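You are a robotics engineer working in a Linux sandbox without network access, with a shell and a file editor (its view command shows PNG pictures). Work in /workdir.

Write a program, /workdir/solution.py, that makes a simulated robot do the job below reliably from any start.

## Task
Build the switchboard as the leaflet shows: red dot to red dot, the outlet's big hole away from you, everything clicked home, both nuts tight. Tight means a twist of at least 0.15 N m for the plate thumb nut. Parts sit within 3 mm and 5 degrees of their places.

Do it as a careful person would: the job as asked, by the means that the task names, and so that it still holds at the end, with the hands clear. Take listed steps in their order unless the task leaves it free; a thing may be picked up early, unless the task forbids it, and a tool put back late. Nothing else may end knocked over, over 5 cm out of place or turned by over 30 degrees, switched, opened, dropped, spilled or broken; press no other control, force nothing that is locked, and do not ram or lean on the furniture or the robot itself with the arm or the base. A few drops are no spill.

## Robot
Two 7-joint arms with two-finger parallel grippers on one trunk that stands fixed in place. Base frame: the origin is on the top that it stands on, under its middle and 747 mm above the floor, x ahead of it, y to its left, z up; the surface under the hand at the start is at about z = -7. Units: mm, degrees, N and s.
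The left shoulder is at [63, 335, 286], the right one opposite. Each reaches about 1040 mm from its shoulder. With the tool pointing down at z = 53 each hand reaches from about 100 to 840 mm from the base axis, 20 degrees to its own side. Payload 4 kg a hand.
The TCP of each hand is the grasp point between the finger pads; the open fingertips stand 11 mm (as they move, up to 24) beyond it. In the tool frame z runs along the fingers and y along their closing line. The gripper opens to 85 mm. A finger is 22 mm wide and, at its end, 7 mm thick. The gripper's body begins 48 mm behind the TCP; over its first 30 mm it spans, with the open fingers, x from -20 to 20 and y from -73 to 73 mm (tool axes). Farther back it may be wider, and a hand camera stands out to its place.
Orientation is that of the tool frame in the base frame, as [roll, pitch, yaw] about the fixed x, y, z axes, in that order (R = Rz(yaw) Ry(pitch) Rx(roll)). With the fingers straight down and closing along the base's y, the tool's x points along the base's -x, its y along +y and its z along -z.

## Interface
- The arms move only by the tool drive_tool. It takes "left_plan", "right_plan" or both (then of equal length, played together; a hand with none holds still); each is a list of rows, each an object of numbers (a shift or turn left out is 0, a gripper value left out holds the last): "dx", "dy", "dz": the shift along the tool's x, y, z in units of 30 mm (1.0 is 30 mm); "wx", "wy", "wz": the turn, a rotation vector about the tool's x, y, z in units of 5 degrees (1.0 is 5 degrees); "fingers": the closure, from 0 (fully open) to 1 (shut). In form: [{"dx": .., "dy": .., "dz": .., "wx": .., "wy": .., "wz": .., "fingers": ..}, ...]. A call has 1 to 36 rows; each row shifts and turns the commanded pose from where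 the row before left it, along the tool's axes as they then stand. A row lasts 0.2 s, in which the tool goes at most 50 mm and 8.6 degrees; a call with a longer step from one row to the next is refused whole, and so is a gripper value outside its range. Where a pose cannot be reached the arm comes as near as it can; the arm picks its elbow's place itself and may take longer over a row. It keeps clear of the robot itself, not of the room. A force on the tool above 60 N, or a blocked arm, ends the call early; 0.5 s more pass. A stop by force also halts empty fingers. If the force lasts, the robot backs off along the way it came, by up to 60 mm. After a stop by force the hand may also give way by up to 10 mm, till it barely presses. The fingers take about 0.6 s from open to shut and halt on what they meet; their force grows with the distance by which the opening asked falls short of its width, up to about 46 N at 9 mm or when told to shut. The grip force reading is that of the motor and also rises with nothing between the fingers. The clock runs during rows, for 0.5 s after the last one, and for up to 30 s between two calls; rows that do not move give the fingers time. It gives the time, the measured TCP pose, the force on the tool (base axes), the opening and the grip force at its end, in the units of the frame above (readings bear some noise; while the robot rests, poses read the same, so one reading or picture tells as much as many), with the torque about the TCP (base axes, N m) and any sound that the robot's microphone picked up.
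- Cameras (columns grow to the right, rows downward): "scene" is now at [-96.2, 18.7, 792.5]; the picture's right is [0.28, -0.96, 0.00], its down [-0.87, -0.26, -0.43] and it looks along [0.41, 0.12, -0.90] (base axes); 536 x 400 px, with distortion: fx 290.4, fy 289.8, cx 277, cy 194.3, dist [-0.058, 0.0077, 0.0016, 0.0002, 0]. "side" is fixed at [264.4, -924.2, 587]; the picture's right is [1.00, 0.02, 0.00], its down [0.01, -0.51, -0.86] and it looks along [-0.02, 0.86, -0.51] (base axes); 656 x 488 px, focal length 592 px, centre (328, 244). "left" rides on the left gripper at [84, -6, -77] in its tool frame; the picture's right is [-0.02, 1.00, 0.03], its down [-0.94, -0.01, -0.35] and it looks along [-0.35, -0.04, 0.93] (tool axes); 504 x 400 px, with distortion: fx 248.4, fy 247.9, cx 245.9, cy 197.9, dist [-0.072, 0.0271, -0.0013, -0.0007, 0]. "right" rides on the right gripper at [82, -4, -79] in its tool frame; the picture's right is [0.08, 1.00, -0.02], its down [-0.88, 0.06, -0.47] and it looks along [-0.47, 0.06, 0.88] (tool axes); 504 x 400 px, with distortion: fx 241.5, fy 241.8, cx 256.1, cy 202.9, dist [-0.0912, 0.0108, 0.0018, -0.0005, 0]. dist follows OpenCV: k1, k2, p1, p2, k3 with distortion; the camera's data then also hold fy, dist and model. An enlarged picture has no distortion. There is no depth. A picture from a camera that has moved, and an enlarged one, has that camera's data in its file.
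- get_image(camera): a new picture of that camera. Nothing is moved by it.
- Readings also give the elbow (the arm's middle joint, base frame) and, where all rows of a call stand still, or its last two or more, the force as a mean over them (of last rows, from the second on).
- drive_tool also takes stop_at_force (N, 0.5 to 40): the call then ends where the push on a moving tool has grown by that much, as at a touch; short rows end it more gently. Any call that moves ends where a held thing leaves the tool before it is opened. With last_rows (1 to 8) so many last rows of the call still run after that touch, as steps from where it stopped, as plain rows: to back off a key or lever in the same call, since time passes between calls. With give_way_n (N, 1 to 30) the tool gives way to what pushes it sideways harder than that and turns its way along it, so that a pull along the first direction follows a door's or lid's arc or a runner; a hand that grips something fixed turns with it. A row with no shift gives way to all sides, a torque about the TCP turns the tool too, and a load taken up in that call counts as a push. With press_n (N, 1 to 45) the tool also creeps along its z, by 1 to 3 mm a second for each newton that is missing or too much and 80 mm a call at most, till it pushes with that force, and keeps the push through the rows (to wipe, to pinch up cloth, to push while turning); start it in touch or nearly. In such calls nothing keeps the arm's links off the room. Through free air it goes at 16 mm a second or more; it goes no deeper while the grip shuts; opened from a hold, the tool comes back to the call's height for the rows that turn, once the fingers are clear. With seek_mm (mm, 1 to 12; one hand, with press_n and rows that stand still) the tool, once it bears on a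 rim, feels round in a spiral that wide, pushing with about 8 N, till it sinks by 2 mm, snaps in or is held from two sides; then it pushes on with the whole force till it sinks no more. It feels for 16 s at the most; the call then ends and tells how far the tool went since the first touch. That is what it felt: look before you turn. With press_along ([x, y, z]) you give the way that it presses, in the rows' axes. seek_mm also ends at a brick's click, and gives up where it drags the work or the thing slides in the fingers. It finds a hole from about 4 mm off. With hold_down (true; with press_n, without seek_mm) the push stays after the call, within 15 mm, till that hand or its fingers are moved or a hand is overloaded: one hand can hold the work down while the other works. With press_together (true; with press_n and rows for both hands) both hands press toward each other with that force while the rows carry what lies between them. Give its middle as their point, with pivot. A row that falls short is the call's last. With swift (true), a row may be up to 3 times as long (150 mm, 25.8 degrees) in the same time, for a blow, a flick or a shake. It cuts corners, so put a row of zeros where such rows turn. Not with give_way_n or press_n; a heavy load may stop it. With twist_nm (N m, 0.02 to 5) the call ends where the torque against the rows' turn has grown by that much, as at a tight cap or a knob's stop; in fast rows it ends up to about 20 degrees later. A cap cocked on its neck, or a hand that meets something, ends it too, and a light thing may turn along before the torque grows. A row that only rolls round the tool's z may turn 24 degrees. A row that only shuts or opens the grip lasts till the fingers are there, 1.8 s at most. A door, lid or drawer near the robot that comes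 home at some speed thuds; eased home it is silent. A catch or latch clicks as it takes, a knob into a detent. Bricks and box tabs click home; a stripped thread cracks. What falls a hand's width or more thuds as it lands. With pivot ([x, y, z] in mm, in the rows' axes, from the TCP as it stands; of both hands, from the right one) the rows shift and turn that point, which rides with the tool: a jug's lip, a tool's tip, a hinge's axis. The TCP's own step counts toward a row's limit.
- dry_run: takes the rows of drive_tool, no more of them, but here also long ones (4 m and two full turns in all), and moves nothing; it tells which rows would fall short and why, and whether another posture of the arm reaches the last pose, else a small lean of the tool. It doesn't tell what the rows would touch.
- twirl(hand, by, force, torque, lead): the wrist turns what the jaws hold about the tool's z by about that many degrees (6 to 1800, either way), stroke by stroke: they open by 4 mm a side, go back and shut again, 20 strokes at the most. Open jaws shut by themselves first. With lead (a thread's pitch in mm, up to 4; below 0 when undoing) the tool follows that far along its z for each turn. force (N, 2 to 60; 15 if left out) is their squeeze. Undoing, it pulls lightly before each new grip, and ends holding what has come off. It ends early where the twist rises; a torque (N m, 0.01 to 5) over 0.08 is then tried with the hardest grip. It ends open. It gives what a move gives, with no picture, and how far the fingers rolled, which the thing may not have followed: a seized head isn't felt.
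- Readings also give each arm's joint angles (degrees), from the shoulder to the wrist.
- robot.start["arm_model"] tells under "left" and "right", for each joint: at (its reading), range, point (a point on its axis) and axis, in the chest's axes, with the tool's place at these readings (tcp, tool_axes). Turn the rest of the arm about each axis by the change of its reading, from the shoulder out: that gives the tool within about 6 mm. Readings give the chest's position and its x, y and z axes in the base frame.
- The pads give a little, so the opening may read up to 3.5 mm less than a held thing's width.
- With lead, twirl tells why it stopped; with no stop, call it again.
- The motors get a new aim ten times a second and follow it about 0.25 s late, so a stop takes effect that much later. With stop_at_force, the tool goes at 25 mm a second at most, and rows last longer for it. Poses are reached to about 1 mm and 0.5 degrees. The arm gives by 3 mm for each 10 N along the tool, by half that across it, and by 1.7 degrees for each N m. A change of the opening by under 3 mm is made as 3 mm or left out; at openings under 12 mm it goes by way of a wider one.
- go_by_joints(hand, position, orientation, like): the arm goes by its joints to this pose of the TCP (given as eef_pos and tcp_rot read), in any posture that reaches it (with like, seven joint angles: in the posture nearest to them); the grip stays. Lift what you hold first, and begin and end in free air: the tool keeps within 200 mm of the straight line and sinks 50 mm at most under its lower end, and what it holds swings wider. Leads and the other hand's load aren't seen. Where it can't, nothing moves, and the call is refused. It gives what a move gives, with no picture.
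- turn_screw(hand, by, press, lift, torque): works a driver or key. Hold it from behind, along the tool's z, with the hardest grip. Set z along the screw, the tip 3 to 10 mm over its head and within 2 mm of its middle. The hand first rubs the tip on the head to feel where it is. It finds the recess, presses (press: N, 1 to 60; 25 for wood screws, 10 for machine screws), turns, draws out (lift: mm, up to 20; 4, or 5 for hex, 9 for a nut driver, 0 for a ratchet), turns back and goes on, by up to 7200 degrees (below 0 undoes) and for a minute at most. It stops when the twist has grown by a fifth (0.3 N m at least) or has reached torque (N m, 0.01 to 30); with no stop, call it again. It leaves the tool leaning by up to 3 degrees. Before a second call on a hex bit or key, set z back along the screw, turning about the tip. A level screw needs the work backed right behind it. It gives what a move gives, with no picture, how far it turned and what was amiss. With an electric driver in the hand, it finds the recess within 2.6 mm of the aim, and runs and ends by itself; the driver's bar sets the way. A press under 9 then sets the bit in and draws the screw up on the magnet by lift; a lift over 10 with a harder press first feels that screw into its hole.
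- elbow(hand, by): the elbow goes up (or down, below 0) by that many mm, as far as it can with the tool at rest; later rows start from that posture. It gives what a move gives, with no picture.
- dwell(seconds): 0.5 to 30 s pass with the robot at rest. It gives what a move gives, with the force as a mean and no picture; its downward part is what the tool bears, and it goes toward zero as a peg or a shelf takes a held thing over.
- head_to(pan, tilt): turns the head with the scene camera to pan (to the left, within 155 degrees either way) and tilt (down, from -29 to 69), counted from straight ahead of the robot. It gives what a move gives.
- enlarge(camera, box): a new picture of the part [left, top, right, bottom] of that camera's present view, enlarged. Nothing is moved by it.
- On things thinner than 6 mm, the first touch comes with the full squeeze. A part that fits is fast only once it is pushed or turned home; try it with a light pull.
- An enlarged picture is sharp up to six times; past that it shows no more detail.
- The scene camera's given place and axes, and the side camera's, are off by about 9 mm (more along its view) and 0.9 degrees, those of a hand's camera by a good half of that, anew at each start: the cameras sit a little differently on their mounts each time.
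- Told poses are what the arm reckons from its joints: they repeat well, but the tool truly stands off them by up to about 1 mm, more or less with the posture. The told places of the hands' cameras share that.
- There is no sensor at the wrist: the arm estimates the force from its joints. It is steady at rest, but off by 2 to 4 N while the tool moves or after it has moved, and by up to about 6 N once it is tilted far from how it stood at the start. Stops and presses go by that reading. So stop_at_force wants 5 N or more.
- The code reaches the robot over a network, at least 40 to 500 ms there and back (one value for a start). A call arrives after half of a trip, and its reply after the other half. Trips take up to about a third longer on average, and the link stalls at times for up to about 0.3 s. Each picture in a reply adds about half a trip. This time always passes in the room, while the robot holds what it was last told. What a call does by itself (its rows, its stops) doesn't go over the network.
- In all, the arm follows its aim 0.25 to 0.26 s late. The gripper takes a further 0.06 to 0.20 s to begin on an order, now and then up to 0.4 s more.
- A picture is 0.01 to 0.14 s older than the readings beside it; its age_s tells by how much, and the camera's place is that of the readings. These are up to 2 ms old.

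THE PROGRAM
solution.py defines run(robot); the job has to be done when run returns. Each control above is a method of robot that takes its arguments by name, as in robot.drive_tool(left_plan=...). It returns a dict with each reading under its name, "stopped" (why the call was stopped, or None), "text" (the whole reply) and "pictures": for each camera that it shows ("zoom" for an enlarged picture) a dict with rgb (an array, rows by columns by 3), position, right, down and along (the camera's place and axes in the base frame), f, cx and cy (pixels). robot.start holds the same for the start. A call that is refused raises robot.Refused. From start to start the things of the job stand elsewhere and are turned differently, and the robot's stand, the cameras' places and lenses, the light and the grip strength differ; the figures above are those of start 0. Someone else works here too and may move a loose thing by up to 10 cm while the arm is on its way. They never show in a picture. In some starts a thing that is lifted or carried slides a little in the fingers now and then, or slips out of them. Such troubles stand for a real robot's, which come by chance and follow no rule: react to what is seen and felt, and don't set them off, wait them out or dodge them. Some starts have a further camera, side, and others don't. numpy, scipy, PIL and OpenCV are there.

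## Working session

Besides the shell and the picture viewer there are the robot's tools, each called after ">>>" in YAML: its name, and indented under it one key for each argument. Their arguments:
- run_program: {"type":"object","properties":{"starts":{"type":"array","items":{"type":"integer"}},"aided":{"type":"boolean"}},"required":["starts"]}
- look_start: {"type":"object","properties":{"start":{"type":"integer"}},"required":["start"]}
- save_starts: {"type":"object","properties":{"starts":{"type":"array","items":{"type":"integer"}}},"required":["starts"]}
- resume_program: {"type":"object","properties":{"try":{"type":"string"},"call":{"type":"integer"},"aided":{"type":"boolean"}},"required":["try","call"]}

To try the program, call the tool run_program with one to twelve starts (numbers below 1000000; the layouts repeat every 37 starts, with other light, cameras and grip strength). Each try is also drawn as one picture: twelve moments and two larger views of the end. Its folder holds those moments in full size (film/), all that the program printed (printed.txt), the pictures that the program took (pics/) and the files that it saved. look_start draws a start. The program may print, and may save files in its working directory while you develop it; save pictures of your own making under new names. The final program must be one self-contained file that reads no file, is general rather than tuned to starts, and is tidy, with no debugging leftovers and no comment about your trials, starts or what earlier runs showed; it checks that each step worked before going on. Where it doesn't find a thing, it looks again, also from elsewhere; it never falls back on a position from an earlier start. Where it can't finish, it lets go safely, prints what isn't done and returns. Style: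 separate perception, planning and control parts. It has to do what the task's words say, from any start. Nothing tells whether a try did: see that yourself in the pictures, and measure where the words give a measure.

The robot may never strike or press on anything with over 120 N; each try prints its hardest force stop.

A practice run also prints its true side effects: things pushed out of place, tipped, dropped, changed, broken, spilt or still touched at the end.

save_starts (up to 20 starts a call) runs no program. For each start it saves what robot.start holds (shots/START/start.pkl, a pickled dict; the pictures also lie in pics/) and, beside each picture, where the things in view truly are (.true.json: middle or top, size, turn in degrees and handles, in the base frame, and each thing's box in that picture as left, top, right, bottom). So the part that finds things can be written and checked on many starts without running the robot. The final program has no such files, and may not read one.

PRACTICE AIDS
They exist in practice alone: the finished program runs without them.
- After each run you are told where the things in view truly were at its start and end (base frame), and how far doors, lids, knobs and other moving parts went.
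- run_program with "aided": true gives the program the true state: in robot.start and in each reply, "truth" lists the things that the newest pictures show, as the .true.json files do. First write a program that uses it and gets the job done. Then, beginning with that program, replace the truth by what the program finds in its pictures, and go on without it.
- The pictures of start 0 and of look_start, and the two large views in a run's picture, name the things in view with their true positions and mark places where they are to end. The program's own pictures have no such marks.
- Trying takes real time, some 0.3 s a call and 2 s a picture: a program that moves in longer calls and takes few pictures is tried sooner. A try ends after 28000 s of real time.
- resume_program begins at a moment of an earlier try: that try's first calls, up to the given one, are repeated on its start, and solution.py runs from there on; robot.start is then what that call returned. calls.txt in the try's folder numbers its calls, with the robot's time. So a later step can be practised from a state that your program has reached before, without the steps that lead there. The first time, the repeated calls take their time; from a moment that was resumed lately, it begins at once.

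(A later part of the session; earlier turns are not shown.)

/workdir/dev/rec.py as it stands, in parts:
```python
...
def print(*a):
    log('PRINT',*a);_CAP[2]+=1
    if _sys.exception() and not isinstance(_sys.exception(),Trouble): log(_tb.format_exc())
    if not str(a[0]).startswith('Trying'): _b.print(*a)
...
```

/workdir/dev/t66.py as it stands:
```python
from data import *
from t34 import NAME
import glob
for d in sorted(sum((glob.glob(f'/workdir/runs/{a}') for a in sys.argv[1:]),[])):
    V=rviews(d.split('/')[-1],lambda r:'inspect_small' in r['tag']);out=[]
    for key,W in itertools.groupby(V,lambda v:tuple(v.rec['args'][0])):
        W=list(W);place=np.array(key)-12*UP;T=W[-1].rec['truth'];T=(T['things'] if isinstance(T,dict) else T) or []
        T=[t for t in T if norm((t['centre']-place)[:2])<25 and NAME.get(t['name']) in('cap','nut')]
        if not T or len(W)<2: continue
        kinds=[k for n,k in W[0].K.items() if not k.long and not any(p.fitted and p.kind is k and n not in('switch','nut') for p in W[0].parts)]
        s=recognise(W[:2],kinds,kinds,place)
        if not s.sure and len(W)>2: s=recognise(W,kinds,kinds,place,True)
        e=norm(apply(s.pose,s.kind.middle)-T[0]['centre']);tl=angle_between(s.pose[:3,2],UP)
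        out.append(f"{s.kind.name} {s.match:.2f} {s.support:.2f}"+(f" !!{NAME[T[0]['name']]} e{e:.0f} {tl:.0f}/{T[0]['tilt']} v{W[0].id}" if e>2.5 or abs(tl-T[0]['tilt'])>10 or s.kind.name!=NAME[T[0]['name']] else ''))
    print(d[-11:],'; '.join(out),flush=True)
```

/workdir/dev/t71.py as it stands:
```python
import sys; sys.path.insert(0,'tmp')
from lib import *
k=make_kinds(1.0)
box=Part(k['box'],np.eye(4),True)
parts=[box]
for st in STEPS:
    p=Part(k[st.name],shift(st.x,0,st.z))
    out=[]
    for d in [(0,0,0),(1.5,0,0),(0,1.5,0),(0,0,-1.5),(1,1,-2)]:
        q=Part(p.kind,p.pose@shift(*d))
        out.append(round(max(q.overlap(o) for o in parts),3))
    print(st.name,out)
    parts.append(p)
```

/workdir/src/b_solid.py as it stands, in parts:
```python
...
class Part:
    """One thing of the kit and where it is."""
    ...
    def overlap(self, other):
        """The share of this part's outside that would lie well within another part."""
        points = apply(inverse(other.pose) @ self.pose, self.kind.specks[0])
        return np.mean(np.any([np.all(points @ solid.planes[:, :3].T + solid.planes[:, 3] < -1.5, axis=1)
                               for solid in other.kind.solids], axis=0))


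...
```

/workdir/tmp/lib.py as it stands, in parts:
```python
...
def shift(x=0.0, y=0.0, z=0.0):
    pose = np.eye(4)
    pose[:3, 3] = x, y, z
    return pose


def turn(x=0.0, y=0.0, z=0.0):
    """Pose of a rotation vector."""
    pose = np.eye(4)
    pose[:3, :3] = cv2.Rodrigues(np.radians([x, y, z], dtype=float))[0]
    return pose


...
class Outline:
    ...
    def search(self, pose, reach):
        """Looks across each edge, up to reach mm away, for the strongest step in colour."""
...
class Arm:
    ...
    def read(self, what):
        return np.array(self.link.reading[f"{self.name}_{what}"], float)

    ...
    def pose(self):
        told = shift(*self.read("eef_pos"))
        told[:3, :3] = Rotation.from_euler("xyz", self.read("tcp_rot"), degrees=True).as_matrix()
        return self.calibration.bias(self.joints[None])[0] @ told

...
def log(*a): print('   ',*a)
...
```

```bash
cd /workdir && export OMP_NUM_THREADS=1 && cat > dev/cov.py <<'E'
import glob,ast,sys
seen=set()
for f in glob.glob('/workdir/runs/*/cov.txt'): seen|=set(open(f).read().split('\n'))
src=open('/workdir/tmp/lib.py').read();L=src.split('\n')
code=compile(src,'x','exec');miss={}
def walk(c):
    q=c.co_qualname.split('.<')[0]
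    if c.co_flags&1:
        for _,_,n in c.co_lines():
            if n and n!=c.co_firstlineno and q+'|'+L[n-1].strip() not in seen and not L[n-1].strip().startswith(('log(','def ','@')): miss[n]=q
    for k in c.co_consts:
        if hasattr(k,'co_lines'): walk(k)
walk(code)
for n in sorted(miss): print(n,miss[n],'|',L[n-1].strip()[:110])
E
python dev/cov.py
```

```text
212 trunk_shape | solids = [turned([(110, -12), (102, 8), (102, 48)], "robot"), block(76, 66, (48, 92), "robot"),
213 trunk_shape | block((-120, 56), 64, (92, 114), "robot")]
214 trunk_shape | for z in range(110, 780, 60):
215 trunk_shape | solids.append(block((2 - z / 4 - 12, 2 - z / 4 + 46), 42, (z, z + 60), "robot"))
216 trunk_shape | for y in (-330, 330):
217 trunk_shape | solids.append(block((4, 116), (y - 56, y + 56), (-12, 2), "robot"))
218 trunk_shape | solids += [turned([(96, z), (96, z + 55)], "robot", 60, y) for z in range(0, 330, 55)]
219 trunk_shape | return solids
308 Part.overlap | points = apply(inverse(other.pose) @ self.pose, self.kind.specks[0])
309 Part.overlap | return np.mean(np.any([np.all(points @ solid.planes[:, :3].T + solid.planes[:, 3] < -1.5, axis=1)
310 Part.overlap | for solid in other.kind.solids], axis=0))
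506 match_patch | return near, 0.0
1048 rough_guesses | starts = sorted(((kind, seeds) for kind in kinds for seeds in resting_poses(kind, point)),
1049 rough_guesses | key=lambda start: -sum(each.rough_scores(*start, 0.2) for each in evidence).max())
1050 rough_guesses | guesses = [(*climb(evidence, kind, seeds, (3.5, 3.5, 0.5, 0, 0, 10), 4), kind) for kind, seeds in starts[:16]]
1051 rough_guesses | if anyhow:
1052 rough_guesses | places = point + np.random.default_rng(0).uniform((-9, -9, -8), (9, 9, 30), (3000, 3))
1053 rough_guesses | for kind in kinds:
1054 rough_guesses | seeds = poses_of(Rotation.random(3000, 0), places) @ shift(*-kind.middle)
1055 rough_guesses | guesses.append((*climb(evidence, kind, seeds, (3, 3, 3, 12, 12, 12), 50), kind))
1056 rough_guesses | return [(kind, pose) for _, pose, kind in sorted(guesses, key=lambda guess: -guess[0])]
1061 polished | kind = sighting.kind
1062 polished | for step in np.random.default_rng(0).uniform(-1, 1, (tries, 6)) * spread:
1063 polished | if sighting.support < 0.88:
1064 polished | start = sighting.pose @ shift(*kind.middle + step[:3]) @ turn(*step[3:]) @ shift(*-kind.middle)
1065 polished | sighting = max(sighting, refit(kind, start), key=lambda each: each.quality)
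1066 polished | return sighting
1076 recognise | return Sighting(evidence, kind, pose, (3, 3, 1 + anyhow, tilt, tilt, 6))
1079 recognise | best = max((sighting(*guess) for guess in rough_guesses(evidence, kinds, point, anyhow)[:6]),
1080 recognise | key=lambda each: each.merit)
1082 recognise | alike = look_alikes(polished(best, sighting, (3, 3, 3, 15, 15, 15), 40 * anyhow), kinds)
1085 recognise | alike, foot = look_alikes(best, kinds), np.append(apply(best.pose, best.kind.middle)[:2], point[2])
1088 recognise | alike += [(kind, pose) for pose in (upright[0], upended[0], *sideways[::5])]
1089 recognise | found = sorted((sighting(*guess) for guess in alike), key=lambda each: each.edges)
1090 recognise | unlike = {(each.kind, round(each.pose[2, 2])): each for each in found}.values()
1091 recognise | return max((polished(sighting(each.kind, each.pose), sighting, (4, 4, 4, 25, 25, 25), 40 * anyhow)
1092 recognise | for each in {*unlike, *found[-4:]}), key=lambda each: each.edges * (1 + 0.03 * each.pose[2, 2]))
1140 truer_look_alike | return best
1144 truer_look_alike | return kind, part.pose @ turn(z=180)
1187 measure_long_part | _, pose = climb(evidence, kind, seeds, (2, 2, 2, 4, 0.7, 0.7), 8, part.pose)
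1188 measure_long_part | best = polished(sighting(kind, pose), sighting, (2, 3, 4, 4, 0.7, 0.5), 16)
1191 measure_long_part | return max((sighting(kind, red_dot_first(views, Part(kind, best.pose @ turn(z=angle)))) for angle in (0, 180))
1241 Scene.note | believed = (sighting.likely and Plan.at(self.furniture, part.middle) < part.middle[2] + 100
1242 Scene.note | and not any(other.fitted and part.overlap(other) > 0.08 for other in self.parts))
1250 Scene.reconsider | and np.array_equal(part.kind.grip_size, kind.grip_size) and part.pose[2, 2] < 0.9]
1252 Scene.reconsider | part.kind = kind
1256 Scene.lose | self.lost = [other for other in self.lost if other is not part] + [part]
1480 routes | return
1737 Planner.drags | yield arm, starts[i], shift(*way) @ starts[i]
1772 Planner._relay_moves | seated = [grasp for grasp in clear_grasps(self.room, Part(self.kind, self.seat)) if grasp.suits_seat]
1773 Planner._relay_moves | moves = []
1774 Planner._relay_moves | for gives, takes, roll in itertools.product(self._picks(choice), self._picks(seated), (0, 180)):
1775 Planner._relay_moves | meeting = shift(*MEETING_POINT) @ turn(x=90 * gives[0].side) @ turn(z=roll)
1776 Planner._relay_moves | for give, take in itertools.product(self._moves_to(meeting, *gives), self._moves_to(meeting, *takes)):
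1777 Planner._relay_moves | apart = inverse(give.grasp.within)[0, 3] - inverse(take.grasp.within)[0, 3]
1778 Planner._relay_moves | if give.arm is not take.arm and abs(apart) > 48:
1779 Planner._relay_moves | moves.append(give._replace(cost=give.cost + take.cost,
1780 Planner._relay_moves | relay=take._replace(place=self.seat, final=True)))
1781 Planner._relay_moves | return sorted(moves, key=lambda move: move.cost)
1785 Planner._moves_to | ends, more = reach_costs(arm, place @ inverse(np.array([grasp.within for grasp in held])))
1786 Planner._moves_to | costs = costs + more + 0.5 * arm.model.effort(postures, ends)
1787 Planner._moves_to | return [Move(cost, arm, grasp, place, False) for cost, grasp in zip(costs, held) if cost < np.inf]
1877 Link.call | except self.robot.Refused as refusal:
1878 Link.call | raise Trouble(f"{control} was refused: {refusal}") from None
1964 Arm.can_follow | except Trouble:
1965 Arm.can_follow | return False
1982 Arm.arrive | raise Trouble(f"the {self.name} hand ended {distance:.0f} mm and {angle:.0f} degrees short")
2007 Arm.step_aside | poses = np.array([shift(*reach * turn(z=bearing)[:3, 0]) @ raised
2008 Arm.step_aside | for reach in (15, 30, 60) for bearing in range(0, 360, 30)])
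2009 Arm.step_aside | for pose in poses[(room.spare(poses, self.width, self.load) > 12)][:5]:
2010 Arm.step_aside | if self.can_follow([raised, pose]):
2011 Arm.step_aside | self.move(raised, pose, step=20)
2012 Arm.step_aside | break
2106 Crew.park | for bearing in (0, -45, 45)):
2107 Crew.park | arm.take_posture(shift(z=max(330 - arm.aim[2, 3], 0)) @ arm.aim)
2108 Crew.park | arm.take_posture(goal)
2192 Lookout.survey | self.search_table()
2212 Lookout.calibrate | raise Trouble("the cameras couldn't be calibrated")
2223 Lookout.find_box | raise Trouble("the box wasn't found")
2234 Lookout.find_long_parts | self.search_long(guess, self.look_round(guess.middle + 15 * UP, 420, 3))
2278 Lookout.search_near | if sighting.support > 0.8 and sighting.match > 0.05 and self.scene.note(sighting):
2293 Lookout.search_table | self.find_long_parts(Plan(views, self.scene.level), self.scene.top & ~self.scene.tall)
2346 Fitter.advance | self.scene.lose(part)
2352 Fitter.advance | raise Trouble(f"the {step.name} is stuck")
2354 Fitter.advance | self.hand_over(arm, move.place, move.relay)
2355 Fitter.advance | move = move.relay
2365 Fitter.drag_out | self.crew.engage(arm).set_fingers(0)
2366 Fitter.drag_out | if arm.travel(shift(z=self.HOVER) @ start, Room(self.scene), then=[start, end]):
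2367 Fitter.drag_out | self.scene.lose(part)
2368 Fitter.drag_out | arm.trim(shift(z=20) @ start)
2369 Fitter.drag_out | if arm.feel(shift(z=-12) @ start, 2.5) and arm.aim[2, 3] < start[2, 3] + 4:
2370 Fitter.drag_out | arm.press(8, shift(z=arm.aim[2, 3] - start[2, 3]) @ end)
2372 Fitter.drag_out | arm.rise(self.HOVER)
2373 Fitter.drag_out | return
2388 Fitter.confirm | part.kind, part.pose = truer
2389 Fitter.confirm | raise Trouble(f"the {grasp.kind.name} was misjudged")
2391 Fitter.confirm | raise Trouble(f"the {part.kind.name} has shifted")
2397 Fitter.grip | self.scene.lose(part)
2398 Fitter.grip | raise Trouble(f"the fingers met something beside the {part.kind.name}")
2402 Fitter.grip | self.scene.lose(part)
2403 Fitter.grip | arm.set_fingers(grasp.opening)
2404 Fitter.grip | raise Trouble(f"the fingers didn't get the {part.kind.name}")
2414 Fitter.lift | return False
2422 Fitter.carry | raise Trouble(f"the {arm.name} hand finds no way with the {arm.load.kind.name}")
2429 Fitter.hand_over | taker, grasp, back = relay.arm, relay.grasp, shift(z=-170)
2430 Fitter.hand_over | self.carry(giver, meeting, 0)
2431 Fitter.hand_over | goal = giver.held.pose @ inverse(grasp.within)
2432 Fitter.hand_over | taker.set_fingers(85)
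2433 Fitter.hand_over | try:
2434 Fitter.hand_over | if not taker.travel(goal @ back, Room(self.scene), then=[goal]):
2435 Fitter.hand_over | raise Trouble(f"the {taker.name} hand finds no way to the other")
2436 Fitter.hand_over | grasp.within = inverse(goal) @ red_dot_first([taker.photograph()], giver.held)
2438 Fitter.hand_over | giver.load.within = inverse(giver.pose) @ goal @ grasp.within
2439 Fitter.hand_over | if not grasp.suits_seat:
2440 Fitter.hand_over | raise Trouble(f"the {grasp.kind.name} was misjudged")
2441 Fitter.hand_over | taker.move(goal @ shift(z=-25), step=20)
2442 Fitter.hand_over | taker.feel(goal, 3, 8)
2443 Fitter.hand_over | taker.set_fingers(0)
2445 Fitter.hand_over | if not grasp.agrees_with(taker.width):
2446 Fitter.hand_over | raise Trouble(f"the {taker.name} hand didn't get the {grasp.kind.name}")
2447 Fitter.hand_over | giver.load, taker.load, self.crew.working = None, grasp, taker
2449 Fitter.hand_over | empty = giver if taker.load else taker
2450 Fitter.hand_over | empty.set_fingers(85)
2451 Fitter.hand_over | empty.move(empty.aim @ back, step=20)
2452 Fitter.hand_over | self.crew.park(empty)
2485 Fitter.fit | raise Trouble(f"the {step.name} is stuck")
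2513 Fitter.insert | raise Trouble(f"something is in the way of the {step.name}")
2525 Fitter.insert | break
2526 Fitter.insert | raise Trouble(f"the {step.name} doesn't go into its place")
2539 Fitter.click_home | self.push(arm, Part(part.kind, self.scene.seat(step)))
2540 Fitter.click_home | self.verify(part, step, 2.5 if arm.link.snaps > self.snaps_before_step else 0.8)
2544 Fitter.push | top = [*part.pose[:2, 3], part.corners[:, 2].max() + tip_reach(0)]
2545 Fitter.push | goal = pointing_down(top, heading(arm.aim[:3, 0]))
2546 Fitter.push | arm.set_fingers(0)
2547 Fitter.push | if arm.travel(shift(z=20) @ goal, Room(self.scene), then=[goal]):
2548 Fitter.push | arm.trim(shift(z=8) @ goal)
2549 Fitter.push | if arm.feel(shift(z=-8) @ goal):
2550 Fitter.push | arm.press(45)
2552 Fitter.push | arm.rise(self.HOVER)
2553 Fitter.push | arm.set_fingers(85)
2584 Fitter.tighten | self.scene.lose(part)
2585 Fitter.tighten | raise Trouble("the nut doesn't get tight")
2595 Fitter.verify | self.scene.lose(part)
2596 Fitter.verify | raise Trouble(f"the {step.name} isn't in its place")
2598 Fitter.verify | raise Trouble(f"the {step.name} isn't home")
2621 Fitter.put_aside | self.release(arm, arm.held)
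2656 do_step | return False
2671 run | print(f"Stopped: {trouble}.")
```

```bash
cd /workdir && export OMP_NUM_THREADS=1 && python - <<'E'
import glob,re,numpy as np
for f in sorted(glob.glob('runs/0[34]*/out.txt')):
    for l in open(f):
        m=re.search(r'note .* m (\S+) s (\S+) T (none|WRONG)',l)
        if m and float(m[2])>np.interp(float(m[1]),(0,.2),(.78,.58)): print(f[5:16],l.strip()[:130])
E
(python dev/t66.py '034*' > tmp/o1.txt 2>&1 &) ; cd dev && timeout 500 python t66.py '033*' 2>&1 | tail -8; cat ../tmp/o1.txt
```

```text
042_start78 [1780 c1048] note carrier [309.9 -75.8  69.4] 2 m -0.83 s 0.84 T WRONG fuse [-1.1 -0.8 15.4] tilt 0
043_start76 [724 c398] note indicator [306.5 395.2  29.6] 12 m -0.04 s 0.85 T WRONG fuse [ -4.5  -2.8 -19.4] tilt 1
043_start81 [2148 c1151] note carrier [266.9  61.5  77. ] 0 m -0.89 s 0.85 T WRONG fuse [-0.1 -0.5 24. ] tilt 0
033_start14 nut 0.62 0.98; nut 0.61 0.95; cap 0.76 0.97
033_start15 cap 0.66 0.85; nut 0.59 0.93; nut 0.54 0.96
033_start16 nut 0.65 0.93; nut 0.65 0.94; cap 0.80 0.97
033_start17 nut 0.67 0.99; cap 0.77 0.98; nut 0.58 0.94
033_start18 cap 0.76 1.00; nut 0.59 0.98; nut 0.67 0.96
033_start19 nut 0.66 0.97; cap 0.79 0.93; nut 0.67 0.97
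034_start37 cap 0.77 0.99; nut 0.58 0.91; nut 0.62 0.95
034_start38 nut 0.64 0.97; nut 0.63 0.98; cap 0.72 0.85
034_start39 nut 0.55 0.96; cap 0.75 0.96; nut 0.60 0.92
034_start40 nut 0.40 0.86; cap 0.77 0.99; nut 0.48 0.98
034_start41 cap 0.77 0.91; nut 0.63 0.91; nut 0.51 0.97
```

```bash
cd /workdir && export OMP_NUM_THREADS=1 && cat dev/data.py | head -50; grep -n -B8 -A3 "c398\] note" runs/043_start76/out.txt | cut -c1-150
```

```text
import sys,pickle,time; sys.path.insert(0,'/workdir/tmp'); sys.path.insert(0,'/workdir/dev')
from lib import *
np.set_printoptions(precision=2,suppress=True,linewidth=200)
def load(run):
    L={}
    for l in pickle.load(open(f'/workdir/runs/{run}/log.pkl','rb')):
        if l['name']:
            l['pic']['rgb']=cv2.imread(f"/workdir/runs/{run}/my_{l['name']}.png")[...,::-1].copy(); L[l['name']]=l
    return L
def draw(o,pose,scale=1.0):
    im=o.view.rgb[...,::-1].copy()
    for p,f,w in zip(o.pixels(pose,scale),o.found,o.weight):
        cv2.circle(im,tuple(np.rint(p*16).astype(int)),16,(0,255,0) if norm(p-f)<1.5 and w>0.15 else (0,0,255),-1,cv2.LINE_AA,4)
    return im
def sheet(ims,cols,out='/workdir/tmp/m.png',scale=1.0):
    h=max(i.shape[0] for i in ims);w=max(i.shape[1] for i in ims)
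    M=np.zeros((h*((len(ims)+cols-1)//cols),w*cols,3),np.uint8)
    for k,i in enumerate(ims): M[k//cols*h:k//cols*h+i.shape[0],k%cols*w:k%cols*w+i.shape[1]]=i
    cv2.imwrite(out,cv2.resize(M,None,fx=scale,fy=scale,interpolation=cv2.INTER_AREA))
def measure(views,build,dims,pose,reaches=(3,2,1.5,1,0.8,0.6),scale=1.0,view_sigma=0.3):
    """multi view fit of pose, dims and small per-view camera shifts"""
    names=list(dims);d0=np.array([dims[n] for n in names],float)
    x=np.concatenate([np.zeros(6),d0,np.zeros(3*len(views))]);base=[v.pose.copy() for v in views];n=len(names)
    def unpack(x):
        for i,v in enumerate(views): v.pose=shift(*x[6+n+3*i:9+n+3*i])@base[i]
        return pose@shift(*x[:3])@turn(*x[3:6]),[s.scaled(scale) for s in build(**dict(zip(names,x[6:6+n])))]
    for reach in reaches:
        P,S=unpack(x);O=[Outline(v,P,S) for v in views]
        for o in O:o.search(P,reach)
        def res(x):
            P,S=unpack(x);out=[];off=np.cumsum([0]+[len(s.core) for s in S]);C=np.vstack([s.core for s in S])
            for o in O:
                i,a,b=o.rows[:,6:9].astype(int).T;t=o.rows[:,9:]
                o.rows[:,:3]=C[off[i]+a]*(1-t)+C[off[i]+b]*t
                e=o.errors(P);c=reach/4
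                out.append(np.sqrt(o.weight)*e/np.sqrt(1+(e/c)**2))
            return np.concatenate(out+[(x[6:6+n]-d0)*0.05,x[6+n:]*0.3/view_sigma])
        x=least_squares(res,x,max_nfev=12).x;res(x)
    P,S=unpack(x)
    return P,dict(zip(names,x[6:6+n].round(2).tolist())),O,x[6+n:].reshape(-1,3)
def views(run,pick=lambda r:True):
    out=[];f=open(f'/workdir/runs/{run}/views.pkl','rb')
    while True:
        try: r=pickle.load(f)
        except EOFError: break
        if not pick(r): continue
        r['pic']['rgb']=cv2.imread(f"/workdir/runs/{run}/v{r['id']:04d}.png")[...,::-1].copy()
        v=View(r['pic'],r.get('joints'));v.pose=r['pose'] if 'pose' in r else v.told@r['correction'];v.cover(r['tool'],finger_shape(round(r['width']),3.0));v.rec=r;v.id=r['id'];out.append(v)
    return out
def with_palette(V,n=10):
234-[711 c388]  mv left rise 1 [322.8 722.7  60.2] err [-0.3  0.2  0.4] 0.29 [-73  44 -17  93   3  49 118]
235-[711 c389] DROP indicator 17 21
236-[716 c390] dropped at [305.4 375.8 114.8]
237-[717 c391]  mv left travel 20 [306.2 376.1 114.6] err [-2.   0.4  0.5] 0.11 [-50  19 -33 133   0  35 113]
238-[717 c391] PRINT Trying again: the indicator slipped in the left hand.
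239-[718 c392]  mv left rise 1 [306.  376.1 122. ] err [-0.2 -0.   0.4] 0.00 [-51  18 -34 132   0  36 114]
240-[721 c394]  mv left travel 7 [312.2 459.8 180.2] err [ 0.2 -0.7  0.3] 0.48 [-59  17 -30 117   0  58 118]
241-[724 c397]  mv left travel 8 [390.1 486.9 124.7] err [ 0.  -0.5  0.2] 0.20 [-44  41 -20  92   3  73  93]
242:[724 c398] note indicator [306.5 395.2  29.6] 12 m -0.04 s 0.85 T WRONG fuse [ -4.5  -2.8 -19.4] tilt 1
243-[724 c398] ADVANCE indicator [306.5 395.2  29.6] rss 243 cpu 66
244-[724 c398] PRINT Trying again: no hand can take the indicator as it lies.
245-[726 c399]  mv left rise 1 [390.  486.9 124.9] err [-0.1 -0.   0.2] 0.10 [-44  41 -20  92   3  73  93]
```

```bash
cd /workdir && export OMP_NUM_THREADS=1 && sed -i 's/solid.planes\[:, 3\] < -1.5, axis=1)/solid.planes[:, 3] < -2.5, axis=1)/' src/b_solid.py && ./mk.sh && cat >> dev/t71.py <<'E'
q=Part(k['indicator'],shift(-4.5,-2.8,-19.4)@parts[2].pose@turn(x=12));print([round(q.overlap(o),3) for o in parts[:3]])
q=Part(k['indicator'],shift(2.8,-4.5,-19.4)@parts[2].pose@turn(y=12));print([round(q.overlap(o),3) for o in parts[:3]])
E
python dev/t71.py | sed 's/np.float64//g' | tail -8; cat src/n_plan.py src/l_room.py
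```

```text
regulator [(0.0), (0.0), (0.0), (0.0), (0.0)]
plate [(0.0), (0.0), (0.0), (0.0), (0.0)]
cap [(0.0), (0.0), (0.0), (0.0), (0.0)]
carrier [(0.0), (0.0), (0.0), (0.0), (0.0)]
nut [(0.0), (0.0), (0.0), (0.0), (0.002)]
nut [(0.0), (0.0), (0.0), (0.0), (0.002)]
[(0.0), (0.017), (0.103)]
[(0.0), (0.009), (0.091)]


# The leans about the fingers' closing line at which a part may be taken, with their costs.
LEANS = {0: 0, 11: 2, -11: 2, 21: 4, -21: 4, 30: 7, -28: 5, -33: 7, 45: 9, 57: 9, 62: 7, 66: 9}
PAD = 11.0


class Grasp:
    """A way to hold a part: `pose` is the tool's, `within` the part's pose in the tool frame.

    `leeway` is how much higher the part could still be held.
    """

    def __init__(self, kind, pose, within, width, leeway, cost):
        self.kind, self.pose, self.within, self.width, self.leeway, self.cost = kind, pose, within, width, leeway, cost
        self.opening = min(width + 20, 85)

    def above(self, height):
        """The tool's pose that far up the way by which it comes in."""
        closing = self.pose[:3, 1]
        return shift(*height * unit(UP - closing * closing[2])) @ self.pose

    def agrees_with(self, width):
        return -4.5 < width - self.width < 3

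    def raise_by(self, height):
        raised = shift(z=height) @ self.pose
        self.pose, self.within = raised, inverse(raised) @ self.pose @ self.within

    @property
    def suits_seat(self):
        """Whether the part can be fitted as it is held."""
        tool = inverse(self.within)
        tips = apply(tool, [(x, 0, tip_reach(self.width)) for x in (-PAD, PAD)])
        most_lean = 8 if self.kind.name == "nut" else 33
        along, across, _ = tips.mean(axis=0)
        centred = abs(across) < 8 if self.kind.long else -3.2 < along < 3.2 + 2.5 * self.kind.in_row
        return (centred and abs(tool[1, 1]) > 0.97 and angle_between(tool[:3, 2], -UP) < most_lean
                and min(self.kind.lowest - 1.3, 0.8) < tips[:, 2].min() < self.kind.grip_middle[2] + 2.5)


def same_poses(part):
    """The poses that all describe a part as it lies."""
    up = part.pose[2, :3]
    angles = part.kind.turns or (range(0, 360, 20) if abs(up[2]) > 0.9 else [heading(up)])
    return [part.pose @ turn(z=angle) for angle in angles]


def holds(kind, off_centre):
    """What the fingers can close on: along which axis of the part, the block's middle and size, and the cost."""
    if kind.long and off_centre:
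        return [(1, *rail, 0) for rail in kind.rails]
    across, along = ((axis, kind.grip_middle, kind.grip_size, cost) for axis, cost in ((1, 0), (0, 1)))
    whole = (2, kind.middle, kind.size, 15)
    return [across] if kind.long else [across, along, whole] if kind.turns else [across, whole]


def grasps(part, off_centre):
    """All ways to take a part, each as deep as its support, its seat and a quarter turn allow."""
    kind = part.kind
    offsets = (0, 25, -25, 50, -50, 80, -80) if kind.long else (0, 4, -4, 8, -8, 12, -12, 17, -17)[:1 + 8 * off_centre]
    leans = {**LEANS, 4: 6, -4: 6, 7: 12, -7: 12} if kind.name == "nut" else LEANS
    for pose, (axis, middle, size, hold_cost), side, lean, offset in itertools.product(
            same_poses(part), holds(kind, off_centre), (1, -1), leans, offsets):
        closing = side * np.eye(3)[axis]
        slant = abs(closing @ pose[2, :3])
        if slant > 0.7 or (abs(lean) > 25 and (kind.long or off_centre)):
            continue
        up = unit(pose[2, :3] - closing * (closing @ pose[2, :3]))
        aside = np.cross(up, closing)
        if abs(offset) > (size @ np.abs(aside) / 2 + 1.5 if kind.turns else 8):
            continue
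        tool = np.eye(4)
        tool[:3, :3] = np.column_stack([aside, closing, -up]) @ turn(y=lean)[:3, :3]
        tip = middle + 6 * tool[:3, 2] + offset * aside
        normals = [up, -np.sign(lean) * aside] if abs(lean) > 25 else [up]
        limits = [(normal, np.min(kind.corners @ normal) + 2) for normal in normals]
        if up[2] > 0.8 and abs(lean) <= 30:
            limits = [(UP, kind.lowest)]
            tip[0] += 2.5 * kind.in_row  # keeps the pads off the module that was fitted before
        for normal, level in limits:
            tip += normal * max(level - normal @ tip + PAD * abs(normal @ tool[:3, 0]), 0)
        tool[:3, 3] = tip - tip_reach(size[axis]) * tool[:3, 2]
        depth = (middle - tip) @ up + size[np.abs(up).argmax()] / 2
        leeway = 3 if kind.long else max(5, off_centre * (depth - 7))
        cost = leans[lean] + hold_cost + abs(offset) / (12 if kind.long else 1.5) + 15 * slant
        yield Grasp(kind, pose @ tool, inverse(tool), size[axis], leeway, cost)


def clear_grasps(room, part, off_centre=False):
    """The grasps for which the hand has room, if need be less open or a little higher."""
    clear = []
    for width, group in itertools.groupby(sorted(grasps(part, off_centre), key=lambda g: g.width), lambda g: g.width):
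        group = list(group)
        poses = np.array([grasp.pose for grasp in group])
        openings = np.minimum(width + np.array([20, 13, 7]), 85)
        shut = np.minimum(room.finger_room(poses, width) - 1.0, room.hand_room(poses, width))
        lacks = -np.array([np.minimum(room.finger_room(poses, opening) - 1.0, room.hand_room(poses, opening))
                           for opening in openings]).clip(max=np.minimum(shut, 0))
        costs = np.where(lacks < [grasp.leeway for grasp in group], 2 * lacks + [[0], [1.5], [5]], np.inf)
        for grasp, lack, cost in zip(group, lacks.T, costs.T):
            if cost.min() < np.inf:
                grasp.opening, grasp.cost = openings[cost.argmin()], grasp.cost + cost.min()
                grasp.raise_by(lack[cost.argmin()])
                clear.append(grasp)
    return clear


def reach_costs(arm, poses, above=50.0):
    """Postures for tool poses, and what it costs to be there and somewhat higher."""
    postures, strain = arm.model.postures(poses)
    return postures, 0.12 * np.maximum(strain, arm.model.postures(shift(z=above) @ poses)[1])


def turns_to_go(poses):
    """Quarter turns that a part needs to stand upright."""
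    return np.rint(angle_between(poses[..., :3, 2], UP) / 90)


# A final move fits the part. With a relay, which is the other hand's move, the place is where the hands meet.
Move = collections.namedtuple("Move", "cost arm grasp place final relay", defaults=[None])
MEETING_POINT = (420, 0, 370)


class Planner:
    """Finds the next move of a part toward its seat: straight there, or by way of a free spot on the table."""

    def __init__(self, crew, part, seat):
        self.crew, self.part, self.seat, self.kind = crew, part, seat, part.kind
        self.room = Room(crew.scene, part)

    def moves(self, whim):
        """Moves that bring the part on: the best, then ones with other grasps. With more whim they vary more."""
        for off_centre in (False, True):
            yield from self._moves_with(clear_grasps(self.room, self.part, off_centre), whim)

    def _moves_with(self, choice, whim):
        for grasp, extra in zip(choice, np.random.default_rng(whim).uniform(0, 3, len(choice))):
            grasp.cost += extra * max(whim - 1, 0)
        for attempt in range(12):
            fitting = (self._fitting_moves(choice) or self._relay_moves(choice)) if attempt < 5 else []
            move = next(iter(fitting or filter(self._leads_on, self._table_moves(choice))), None)
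            if not move:
                break
            yield move
            for grasp in choice:
                turned_by = angle_between(grasp.pose[:3, :3].T, move.grasp.pose[:3, :3].T)
                grasp.cost += 3 * (turned_by[2] < 8) + 10 * (turned_by.max() < 3)

    def drags(self, whim):
        """Ways to draw the part into the open with shut fingertips on its top: the arm, its first and last pose."""
        middle, heights = self.part.middle, self.part.corners[:, 2]
        space = Plan.depth_in(self.room.heights < heights.min() + 4)
        ways = turns(np.outer(np.arange(0, 360, 15), UP))[:, :3, 0] * 32
        way = max(ways, key=lambda way: np.sqrt(Plan.at(space, middle + np.outer((0.25, 0.5, 1), way))).sum())
        angles = np.array(list(itertools.product(range(0, 360, 30), (0, 15, -15, 30, -30, 45, -45))))
        touch = middle + unit(way) * self.kind.size.min() * (0.1, 0.4)[whim % 2]
        starts = np.array([pointing_down([*touch[:2], heights.max()], azimuth, lean)
                           @ shift(PAD * np.sign(lean), 0, -tip_reach(0)) for azimuth, lean in angles])
        costs = 0.1 * np.abs(angles[:, 1]) + np.random.default_rng(whim).uniform(0, whim, len(starts))
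        for poses in (starts, shift(*way / 2) @ starts, shift(*way) @ starts):
            costs[(self.room.finger_room(poses, 0) < 1) | (self.room.hand_room(poses, 0) < 0)] = np.inf
        for arm in self.crew.by_ease(middle):
            total = costs + reach_costs(arm, starts)[1] + reach_costs(arm, shift(*way) @ starts)[1]
            for i in np.argsort(total)[:min(np.isfinite(total).sum(), 5)]:
                yield arm, starts[i], shift(*way) @ starts[i]

    def places_aside(self, arm):
        """Poses at which the arm can lay down the part that it holds, if need be on an edge."""
        arm.load.pose = arm.pose
        for lying in [*sorted(ways_to_lie(arm.load), key=turns_to_go), lying_like(self.part.pose, self.kind)]:
            yield from (place for _, place in self.spots(arm, arm.load, arm.joints, lying))

    def _picks(self, choice):
        """For each arm the grasps that it reaches, with postures and costs."""
        for arm in self.crew.arms if choice else ():
            postures, costs = reach_costs(arm, np.array([grasp.pose for grasp in choice]))
            costs += [grasp.cost for grasp in choice] + 0.3 * arm.model.effort(arm.joints, postures)
            order = np.argsort(costs)[:np.isfinite(costs).sum()]
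            if len(order):
                yield arm, [choice[i] for i in order], postures[order], costs[order] + (arm is not self.crew.working)

    def _fitting_moves(self, choice):
        moves = []
        for arm, held, postures, costs in self._picks([grasp for grasp in choice if grasp.suits_seat]):
            for angle in (0,) if self.kind.turns else (45,) if self.kind.name == "nut" else (-30, 0, 30):
                place = self.seat @ turn(z=angle)
                goals = place @ inverse(np.array([grasp.within for grasp in held]))
                ends, more = reach_costs(arm, goals)
                more += 0.5 * arm.model.effort(postures, ends)
                if self.kind.name == "nut":
                    more += 0.1 * np.maximum(-40 - ends[:, 6], 0)  # leaves the wrist room to screw
                fits = np.isfinite(more) & (self.room.hand_room(goals, held[0].width + 10) > 0)
                moves += [Move(costs[i] + more[i], arm, held[i], place, True) for i in np.flatnonzero(fits)]
        return sorted(moves, key=lambda move: move.cost)

    def _relay_moves(self, choice):
        """Moves for the grid if it lies face down: one hand holds it out, the other takes it over and fits it."""
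        if self.kind.name != "grid" or turns_to_go(self.part.pose) < 2:
            return []
        seated = [grasp for grasp in clear_grasps(self.room, Part(self.kind, self.seat)) if grasp.suits_seat]
        moves = []
        for gives, takes, roll in itertools.product(self._picks(choice), self._picks(seated), (0, 180)):
            meeting = shift(*MEETING_POINT) @ turn(x=90 * gives[0].side) @ turn(z=roll)
            for give, take in itertools.product(self._moves_to(meeting, *gives), self._moves_to(meeting, *takes)):
                apart = inverse(give.grasp.within)[0, 3] - inverse(take.grasp.within)[0, 3]
                if give.arm is not take.arm and abs(apart) > 48:
                    moves.append(give._replace(cost=give.cost + take.cost,
                                               relay=take._replace(place=self.seat, final=True)))
        return sorted(moves, key=lambda move: move.cost)

    @staticmethod
    def _moves_to(place, arm, held, postures, costs):
        ends, more = reach_costs(arm, place @ inverse(np.array([grasp.within for grasp in held])))
        costs = costs + more + 0.5 * arm.model.effort(postures, ends)
        return [Move(cost, arm, grasp, place, False) for cost, grasp in zip(costs, held) if cost < np.inf]

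    def _table_moves(self, choice):
        moves = []
        for arm, held, postures, costs in self._picks(choice):
            options = [(cost + 25 * turns_to_go(lying), grasp, posture, lying)
                       for grasp, posture, cost in zip(held, postures, costs) for lying in ways_to_lie(grasp)]
            options.sort(key=lambda option: option[0])
            for _, group in itertools.groupby(options, lambda option: turns_to_go(option[3])):
                for cost, grasp, posture, lying in itertools.islice(group, 4):
                    moves += [Move(cost + more, arm, grasp, place, False)
                              for more, place in self.spots(arm, grasp, posture, lying)]
        return sorted(moves, key=lambda move: move.cost)[:80]

    def _leads_on(self, move):
        """Whether the part can be fitted, or turned further, from where a move leaves it."""
        choice = clear_grasps(self.room, Part(self.kind, move.place))
        if turns_to_go(move.place) == 0:
            return bool(self._fitting_moves(choice))
        return any(turns_to_go(lying) < turns_to_go(move.place) and cost < 14
                   for _, held, _, costs in self._picks(choice)
                   for grasp, cost in zip(held, costs) for lying in ways_to_lie(grasp))

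    def _free_points(self):
        """Free points of the table, with a cost for being cramped or unhandy for an arm that reaches the seat."""
        scene = self.crew.scene
        space = Plan.depth_in((self.room.heights < scene.level + 1) & scene.free)[::12, ::12]
        points, space = Plan.points(scene.level)[::12, ::12][space > 34], space[space > 34]
        unhandy = []
        for arm in self.crew.arms:
            distance, to_seat = (norm((place - arm.model.shoulder)[..., :2]) for place in (points, self.seat[:3, 3]))
            unhandy.append(0.06 * np.maximum(np.abs(distance - 450) - 130, 0) + 0.1 * max(abs(to_seat - 465) - 215, 0))
        cramped = 0.1 * np.maximum(75 - space, 0) + 0.04 * np.maximum(150 - points[:, 0], 0)
        return points, np.min(unhandy, axis=0) + cramped

    def spots(self, arm, grasp, posture, lying):
        """A few good poses, well apart and with their costs, at which a held part can be laid down so."""
        points, costs = self._free_points
        yaws = np.outer(np.arange(0, 360, 20), UP)
        places = turns(np.tile(yaws, (len(points), 1)), np.repeat(points, len(yaws), axis=0)) @ lying
        goals = places @ inverse(grasp.within)
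        ends, more = reach_costs(arm, goals, 30.0)
        costs = np.repeat(costs, len(yaws)) + more + arm.model.effort(posture, ends)
        costs += norm(goals[:, :3, 3] - grasp.pose[:3, 3]) / 150
        spots = []
        order = np.argsort(costs)[:np.isfinite(costs).sum()]
        for chunk in np.array_split(order, len(order) // 150 + 1) if len(order) else ():
            fits = ((self.room.hand_room(goals[chunk], grasp.opening) > 0)
                    & (self.room.finger_room(goals[chunk], grasp.opening, 6) > -0.5)
                    & (self.room.headroom(apply(places[chunk], self.kind.skin), 12).min(axis=-1) > -1.5))
            for i in chunk[fits]:
                if all(max(np.divide(gap(places[i], place), (120, 70))) > 1 for _, place in spots):
                    spots.append((costs[i], places[i]))
                if len(spots) == 4:
                    return spots
        return spots


def ways_to_lie(grasp):
    """Poses over the origin in which a held part can be laid on a level top without the hand touching it."""
    poses = []
    for face in (np.eye(4), turn(y=90), turn(y=-90), turn(x=90), turn(x=-90), turn(x=180)):
        tool = face @ inverse(grasp.within)
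        if abs(tool[2, 1]) < 0.3 and -36 < np.degrees(np.arctan2(tool[2, 0], -tool[2, 2])) < 68:
            poses.append(lying_like(face, grasp.kind))
    return poses


def misfit(part, seat):
    """How far a part's farthest corner is beside its seated place, and how far above it."""
    twist = heading((inverse(seat) @ part.pose)[:3, 0])
    nearest = min(part.kind.turns or [twist], key=lambda angle: abs(wrap(angle - twist)))
    off = part.corners - apply(seat @ turn(z=nearest), part.kind.corners)
    return norm(off[:, :2]).max(), off[:, 2].max()


class Room:
    """How high things stand at each place of the table."""

    WRIST = np.outer(np.linspace(-175, -340, 8), UP)

    def __init__(self, scene, without=None):
        self.level, self.heights = scene.level, scene.heights(without)
        self._grown = {}

    def headroom(self, points, radius):
        """How far points are above all that stands within radius of them."""
        if radius not in self._grown:
            steps = round(radius / Plan.CELL)
            square = round(0.41 * steps)
            cross = cv2.getStructuringElement(cv2.MORPH_CROSS, (3, 3))
            self._grown[radius] = cv2.dilate(cv2.dilate(self.heights, cross, iterations=steps - square),
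                                             np.ones((2 * square + 1,) * 2))
        return points[..., 2] - Plan.at(self._grown[radius], points)

    def finger_room(self, poses, width, radius=2):
        return self.headroom(apply(poses, hand_points(round(width))[0]), radius).min(axis=-1)

    def hand_room(self, poses, width):
        """Room to spare under the hand's body and the wrist."""
        return np.minimum(self.headroom(apply(poses, hand_points(round(width))[1]), 6).min(axis=-1) - 5,
                          self.headroom(apply(poses, self.WRIST), 58).min(axis=-1) - 55)

    def spare(self, poses, width, load=None):
        """Room under all of the hand and under what it holds."""
        spare = np.minimum(self.finger_room(poses, width, 6), self.hand_room(poses, width) + 5)
        if load:
            spare = np.minimum(spare, self.headroom(apply(poses @ load.within, load.kind.skin), 6).min(axis=-1))
        return spare

    def in_sight(self, eyes, target):
        """Whether nothing stands between eyes and a target, or the top of what stands there."""
        target = target - min(self.headroom(target, 2), 0) * UP
        line = target + (eyes - target)[:, None] * np.linspace(0.05, 1, 60)[:, None]
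        return self.headroom(line, 2).min(axis=-1) > 0


def routes(arm, room, goal):
    """Ways for an arm's tool to a goal that clear the room, the lowest first.

    Each follows the joints from one posture to the other, so that none runs into a stop,
    and begins and ends straight up or down.
    """
    model, start = arm.model, arm.aim
    (posture,), (strain,) = model.postures(goal[None])
    if strain == np.inf:
        return
    first, last = model.stretched(arm.joints), model.stretched(posture)
    high_ways = []
    for vias in ([], [first], [last], [first, last]):
        poses = joint_path(model, [arm.joints, *vias, posture], start, goal)
        natural = np.maximum(poses[:, 2, 3], min(start[2, 3], goal[2, 3]))
        least = poses[:, 2, 3] - room.spare(poses, arm.width, arm.load) + 12
        least[[0, -1]] = np.maximum(least, natural)[[0, -1]]
        for floor in [least] * bool(arm.load) + [np.maximum(least, natural)]:
            way = [*lifted(poses, floor, 25.0 if arm.load else 40.0), goal]
            if least.max() < max(start[2, 3], goal[2, 3]) + 70:
                yield way
            else:
                high_ways.append((floor.max(), way))
    yield from (way for _, way in sorted(high_ways, key=lambda entry: entry[0]))


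def joint_path(model, postures, start, goal):
    """Closely spaced tool poses through some postures, made to begin at start and end at goal."""
    poses = model.forward(np.vstack([np.linspace(before, after, int(40 * model.effort(before, after)) + 2)
                                     for before, after in zip(postures, postures[1:])]))
    share = np.linspace(0, 1, len(poses))[:, None]
    off = inverse(poses[[0, -1]]) @ np.array([start, goal])
    weights = np.hstack([1 - share, share])
    return poses @ turns(weights @ turn_of(off), weights @ off[:, :3, 3])


def lifted(poses, floor, step):
    """The poses in steps of about one row, at heights that rise once over a floor and sink again."""
    def steps():
        between = inverse(poses[:-1]) @ poses[1:]
        return norm(between[:, :3, 3]), norm(turn_of(between))

    lengths, angles = steps()
    way = np.append(0, np.cumsum(lengths + 2 * angles))
    heights = np.max(floor - 0.6 * np.maximum(np.abs(way[:, None] - way) - 25, 0), axis=1)
    poses = poses.copy()
    poses[:, 2, 3] = np.minimum(np.maximum.accumulate(heights), np.maximum.accumulate(heights[::-1])[::-1])
    lengths, angles = steps()
    rows = np.append(0, np.cumsum(np.maximum(lengths / step, angles / 7.5) + 1e-6))
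    marks = np.interp(np.linspace(0, rows[-1], int(rows[-1]) + 2), rows, np.arange(len(rows)))[1:-1]
    between = [blend(poses[int(mark)], poses[int(mark) + 1], mark % 1) for mark in marks]
    return [poses[0], poses[0], *between, poses[-1], poses[-1]]


class Viewpoints:
    """A spread of tool poses from which an arm's camera has a free view of a target."""

    def __init__(self, arm, room, target, distances, lowest_angle=24.0):
        draw = functools.partial(np.random.default_rng(0).uniform, size=1200)
        angles = np.column_stack([draw(0, 360), draw(155, 205), draw(-28, 32)])
        poses = poses_of(Rotation.from_euler("ZXY", angles, degrees=True))
        slopes = np.tan(np.radians([draw(-lowest_angle, -2), draw(-26, 26), draw(45, 45)])).T
        outward = -np.einsum("nij,nj->ni", poses[:, :3, :3], unit(slopes))
        eyes = target + outward * draw(*distances)[:, None]
        poses[:, :3, 3] = eyes - poses[:, :3, :3] @ arm.lens.eye
        postures, strain = arm.model.postures(poses)
        strain += np.abs(postures[:, 2]) / 2 + np.maximum(12 - postures[:, 1], 0)
        strain += np.maximum(postures[:, 0] - 70, 0) / 2 + np.maximum(postures[:, 3] - 125, 0)
        good = np.flatnonzero((strain < 60) & (outward[:, 2] > 0.55) & (poses[:, 2, 3] > room.level + 90)
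                              & ((poses[:, 0, 3] > -30) | (arm.side * poses[:, 1, 3] > 330))
                              & (norm(poses[:, :2, 3] - arm.model.shoulder[:2]) > 150) & room.in_sight(eyes, target))
        body = apply(poses[good], hand_points(85)[1][::4])
        good = good[(room.finger_room(poses[good], 85, 6) > 25) & (room.hand_room(poses[good], 85) > 20)
                    & (room.headroom(body, 24).min(axis=-1, initial=99) > 10)]
        self.arm, self.poses, self.postures, self.strain = arm, poses[good], postures[good], strain[good]
        self.outward, self.eyes = outward[good], eyes[good]

    def ranked(self, penalty):
        """The poses, those first that are soon reached and have a low penalty."""
        cost = self.arm.model.effort(self.arm.joints, self.postures) + 0.06 * self.strain + penalty
        return self.poses[np.argsort(cost)]

    def unlike(self, views, target):
        """Steep poses first if there are no views yet, else those from a new direction."""
        if not views:
            return self.ranked(0.3 * np.maximum(angle_between(self.outward, UP) - 12, 0))
        novelty = np.min([angle_between(self.outward, view.eye - target) for view in views], axis=0)
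        return self.ranked(0.4 * np.maximum(42 - novelty, 0))

    def most_varied(self, views):
        """Poses that differ most from these views in place and in turn."""
        axes = (self.poses @ self.arm.lens.pose)[:, :3, :3]
        novelty = np.min([norm(self.eyes - view.eye) / 3 + angle_between(axes[..., 2], view.pose[:3, 2])
                          + angle_between(axes[..., 0], view.pose[:3, 0]) / 2 for view in views], axis=0)
        return self.ranked(-0.15 * novelty)


def sweep_pose(arm, bearing, height=330.0):
    """A pose high over the table, so many degrees round to the arm's own side."""
    place = arm.model.shoulder + 380 * turn(z=arm.side * bearing)[:3, 0]
    return pointing_down([*place[:2], height], arm.side * (bearing + 90))
```

```bash
cd /workdir && export OMP_NUM_THREADS=1 && sed -i 's/part.overlap(other) > 0.08/part.overlap(other) > 0.05/' src/h_scene.py && ./mk.sh && cp -r src tmp/src_044 && tail -5 solution.py
```

```text
    _pickle.dump({k:v for k,v in robot.start.items() if k!='pictures'},open('start.pkl','wb'))
    try: _run(robot)
    except SystemExit: print('DEV CAP')
    except Exception: log(_tb.format_exc());raise
    log('END rss',_res.getrusage(0).ru_maxrss//1024,'cpu',round(_time.process_time()))
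```

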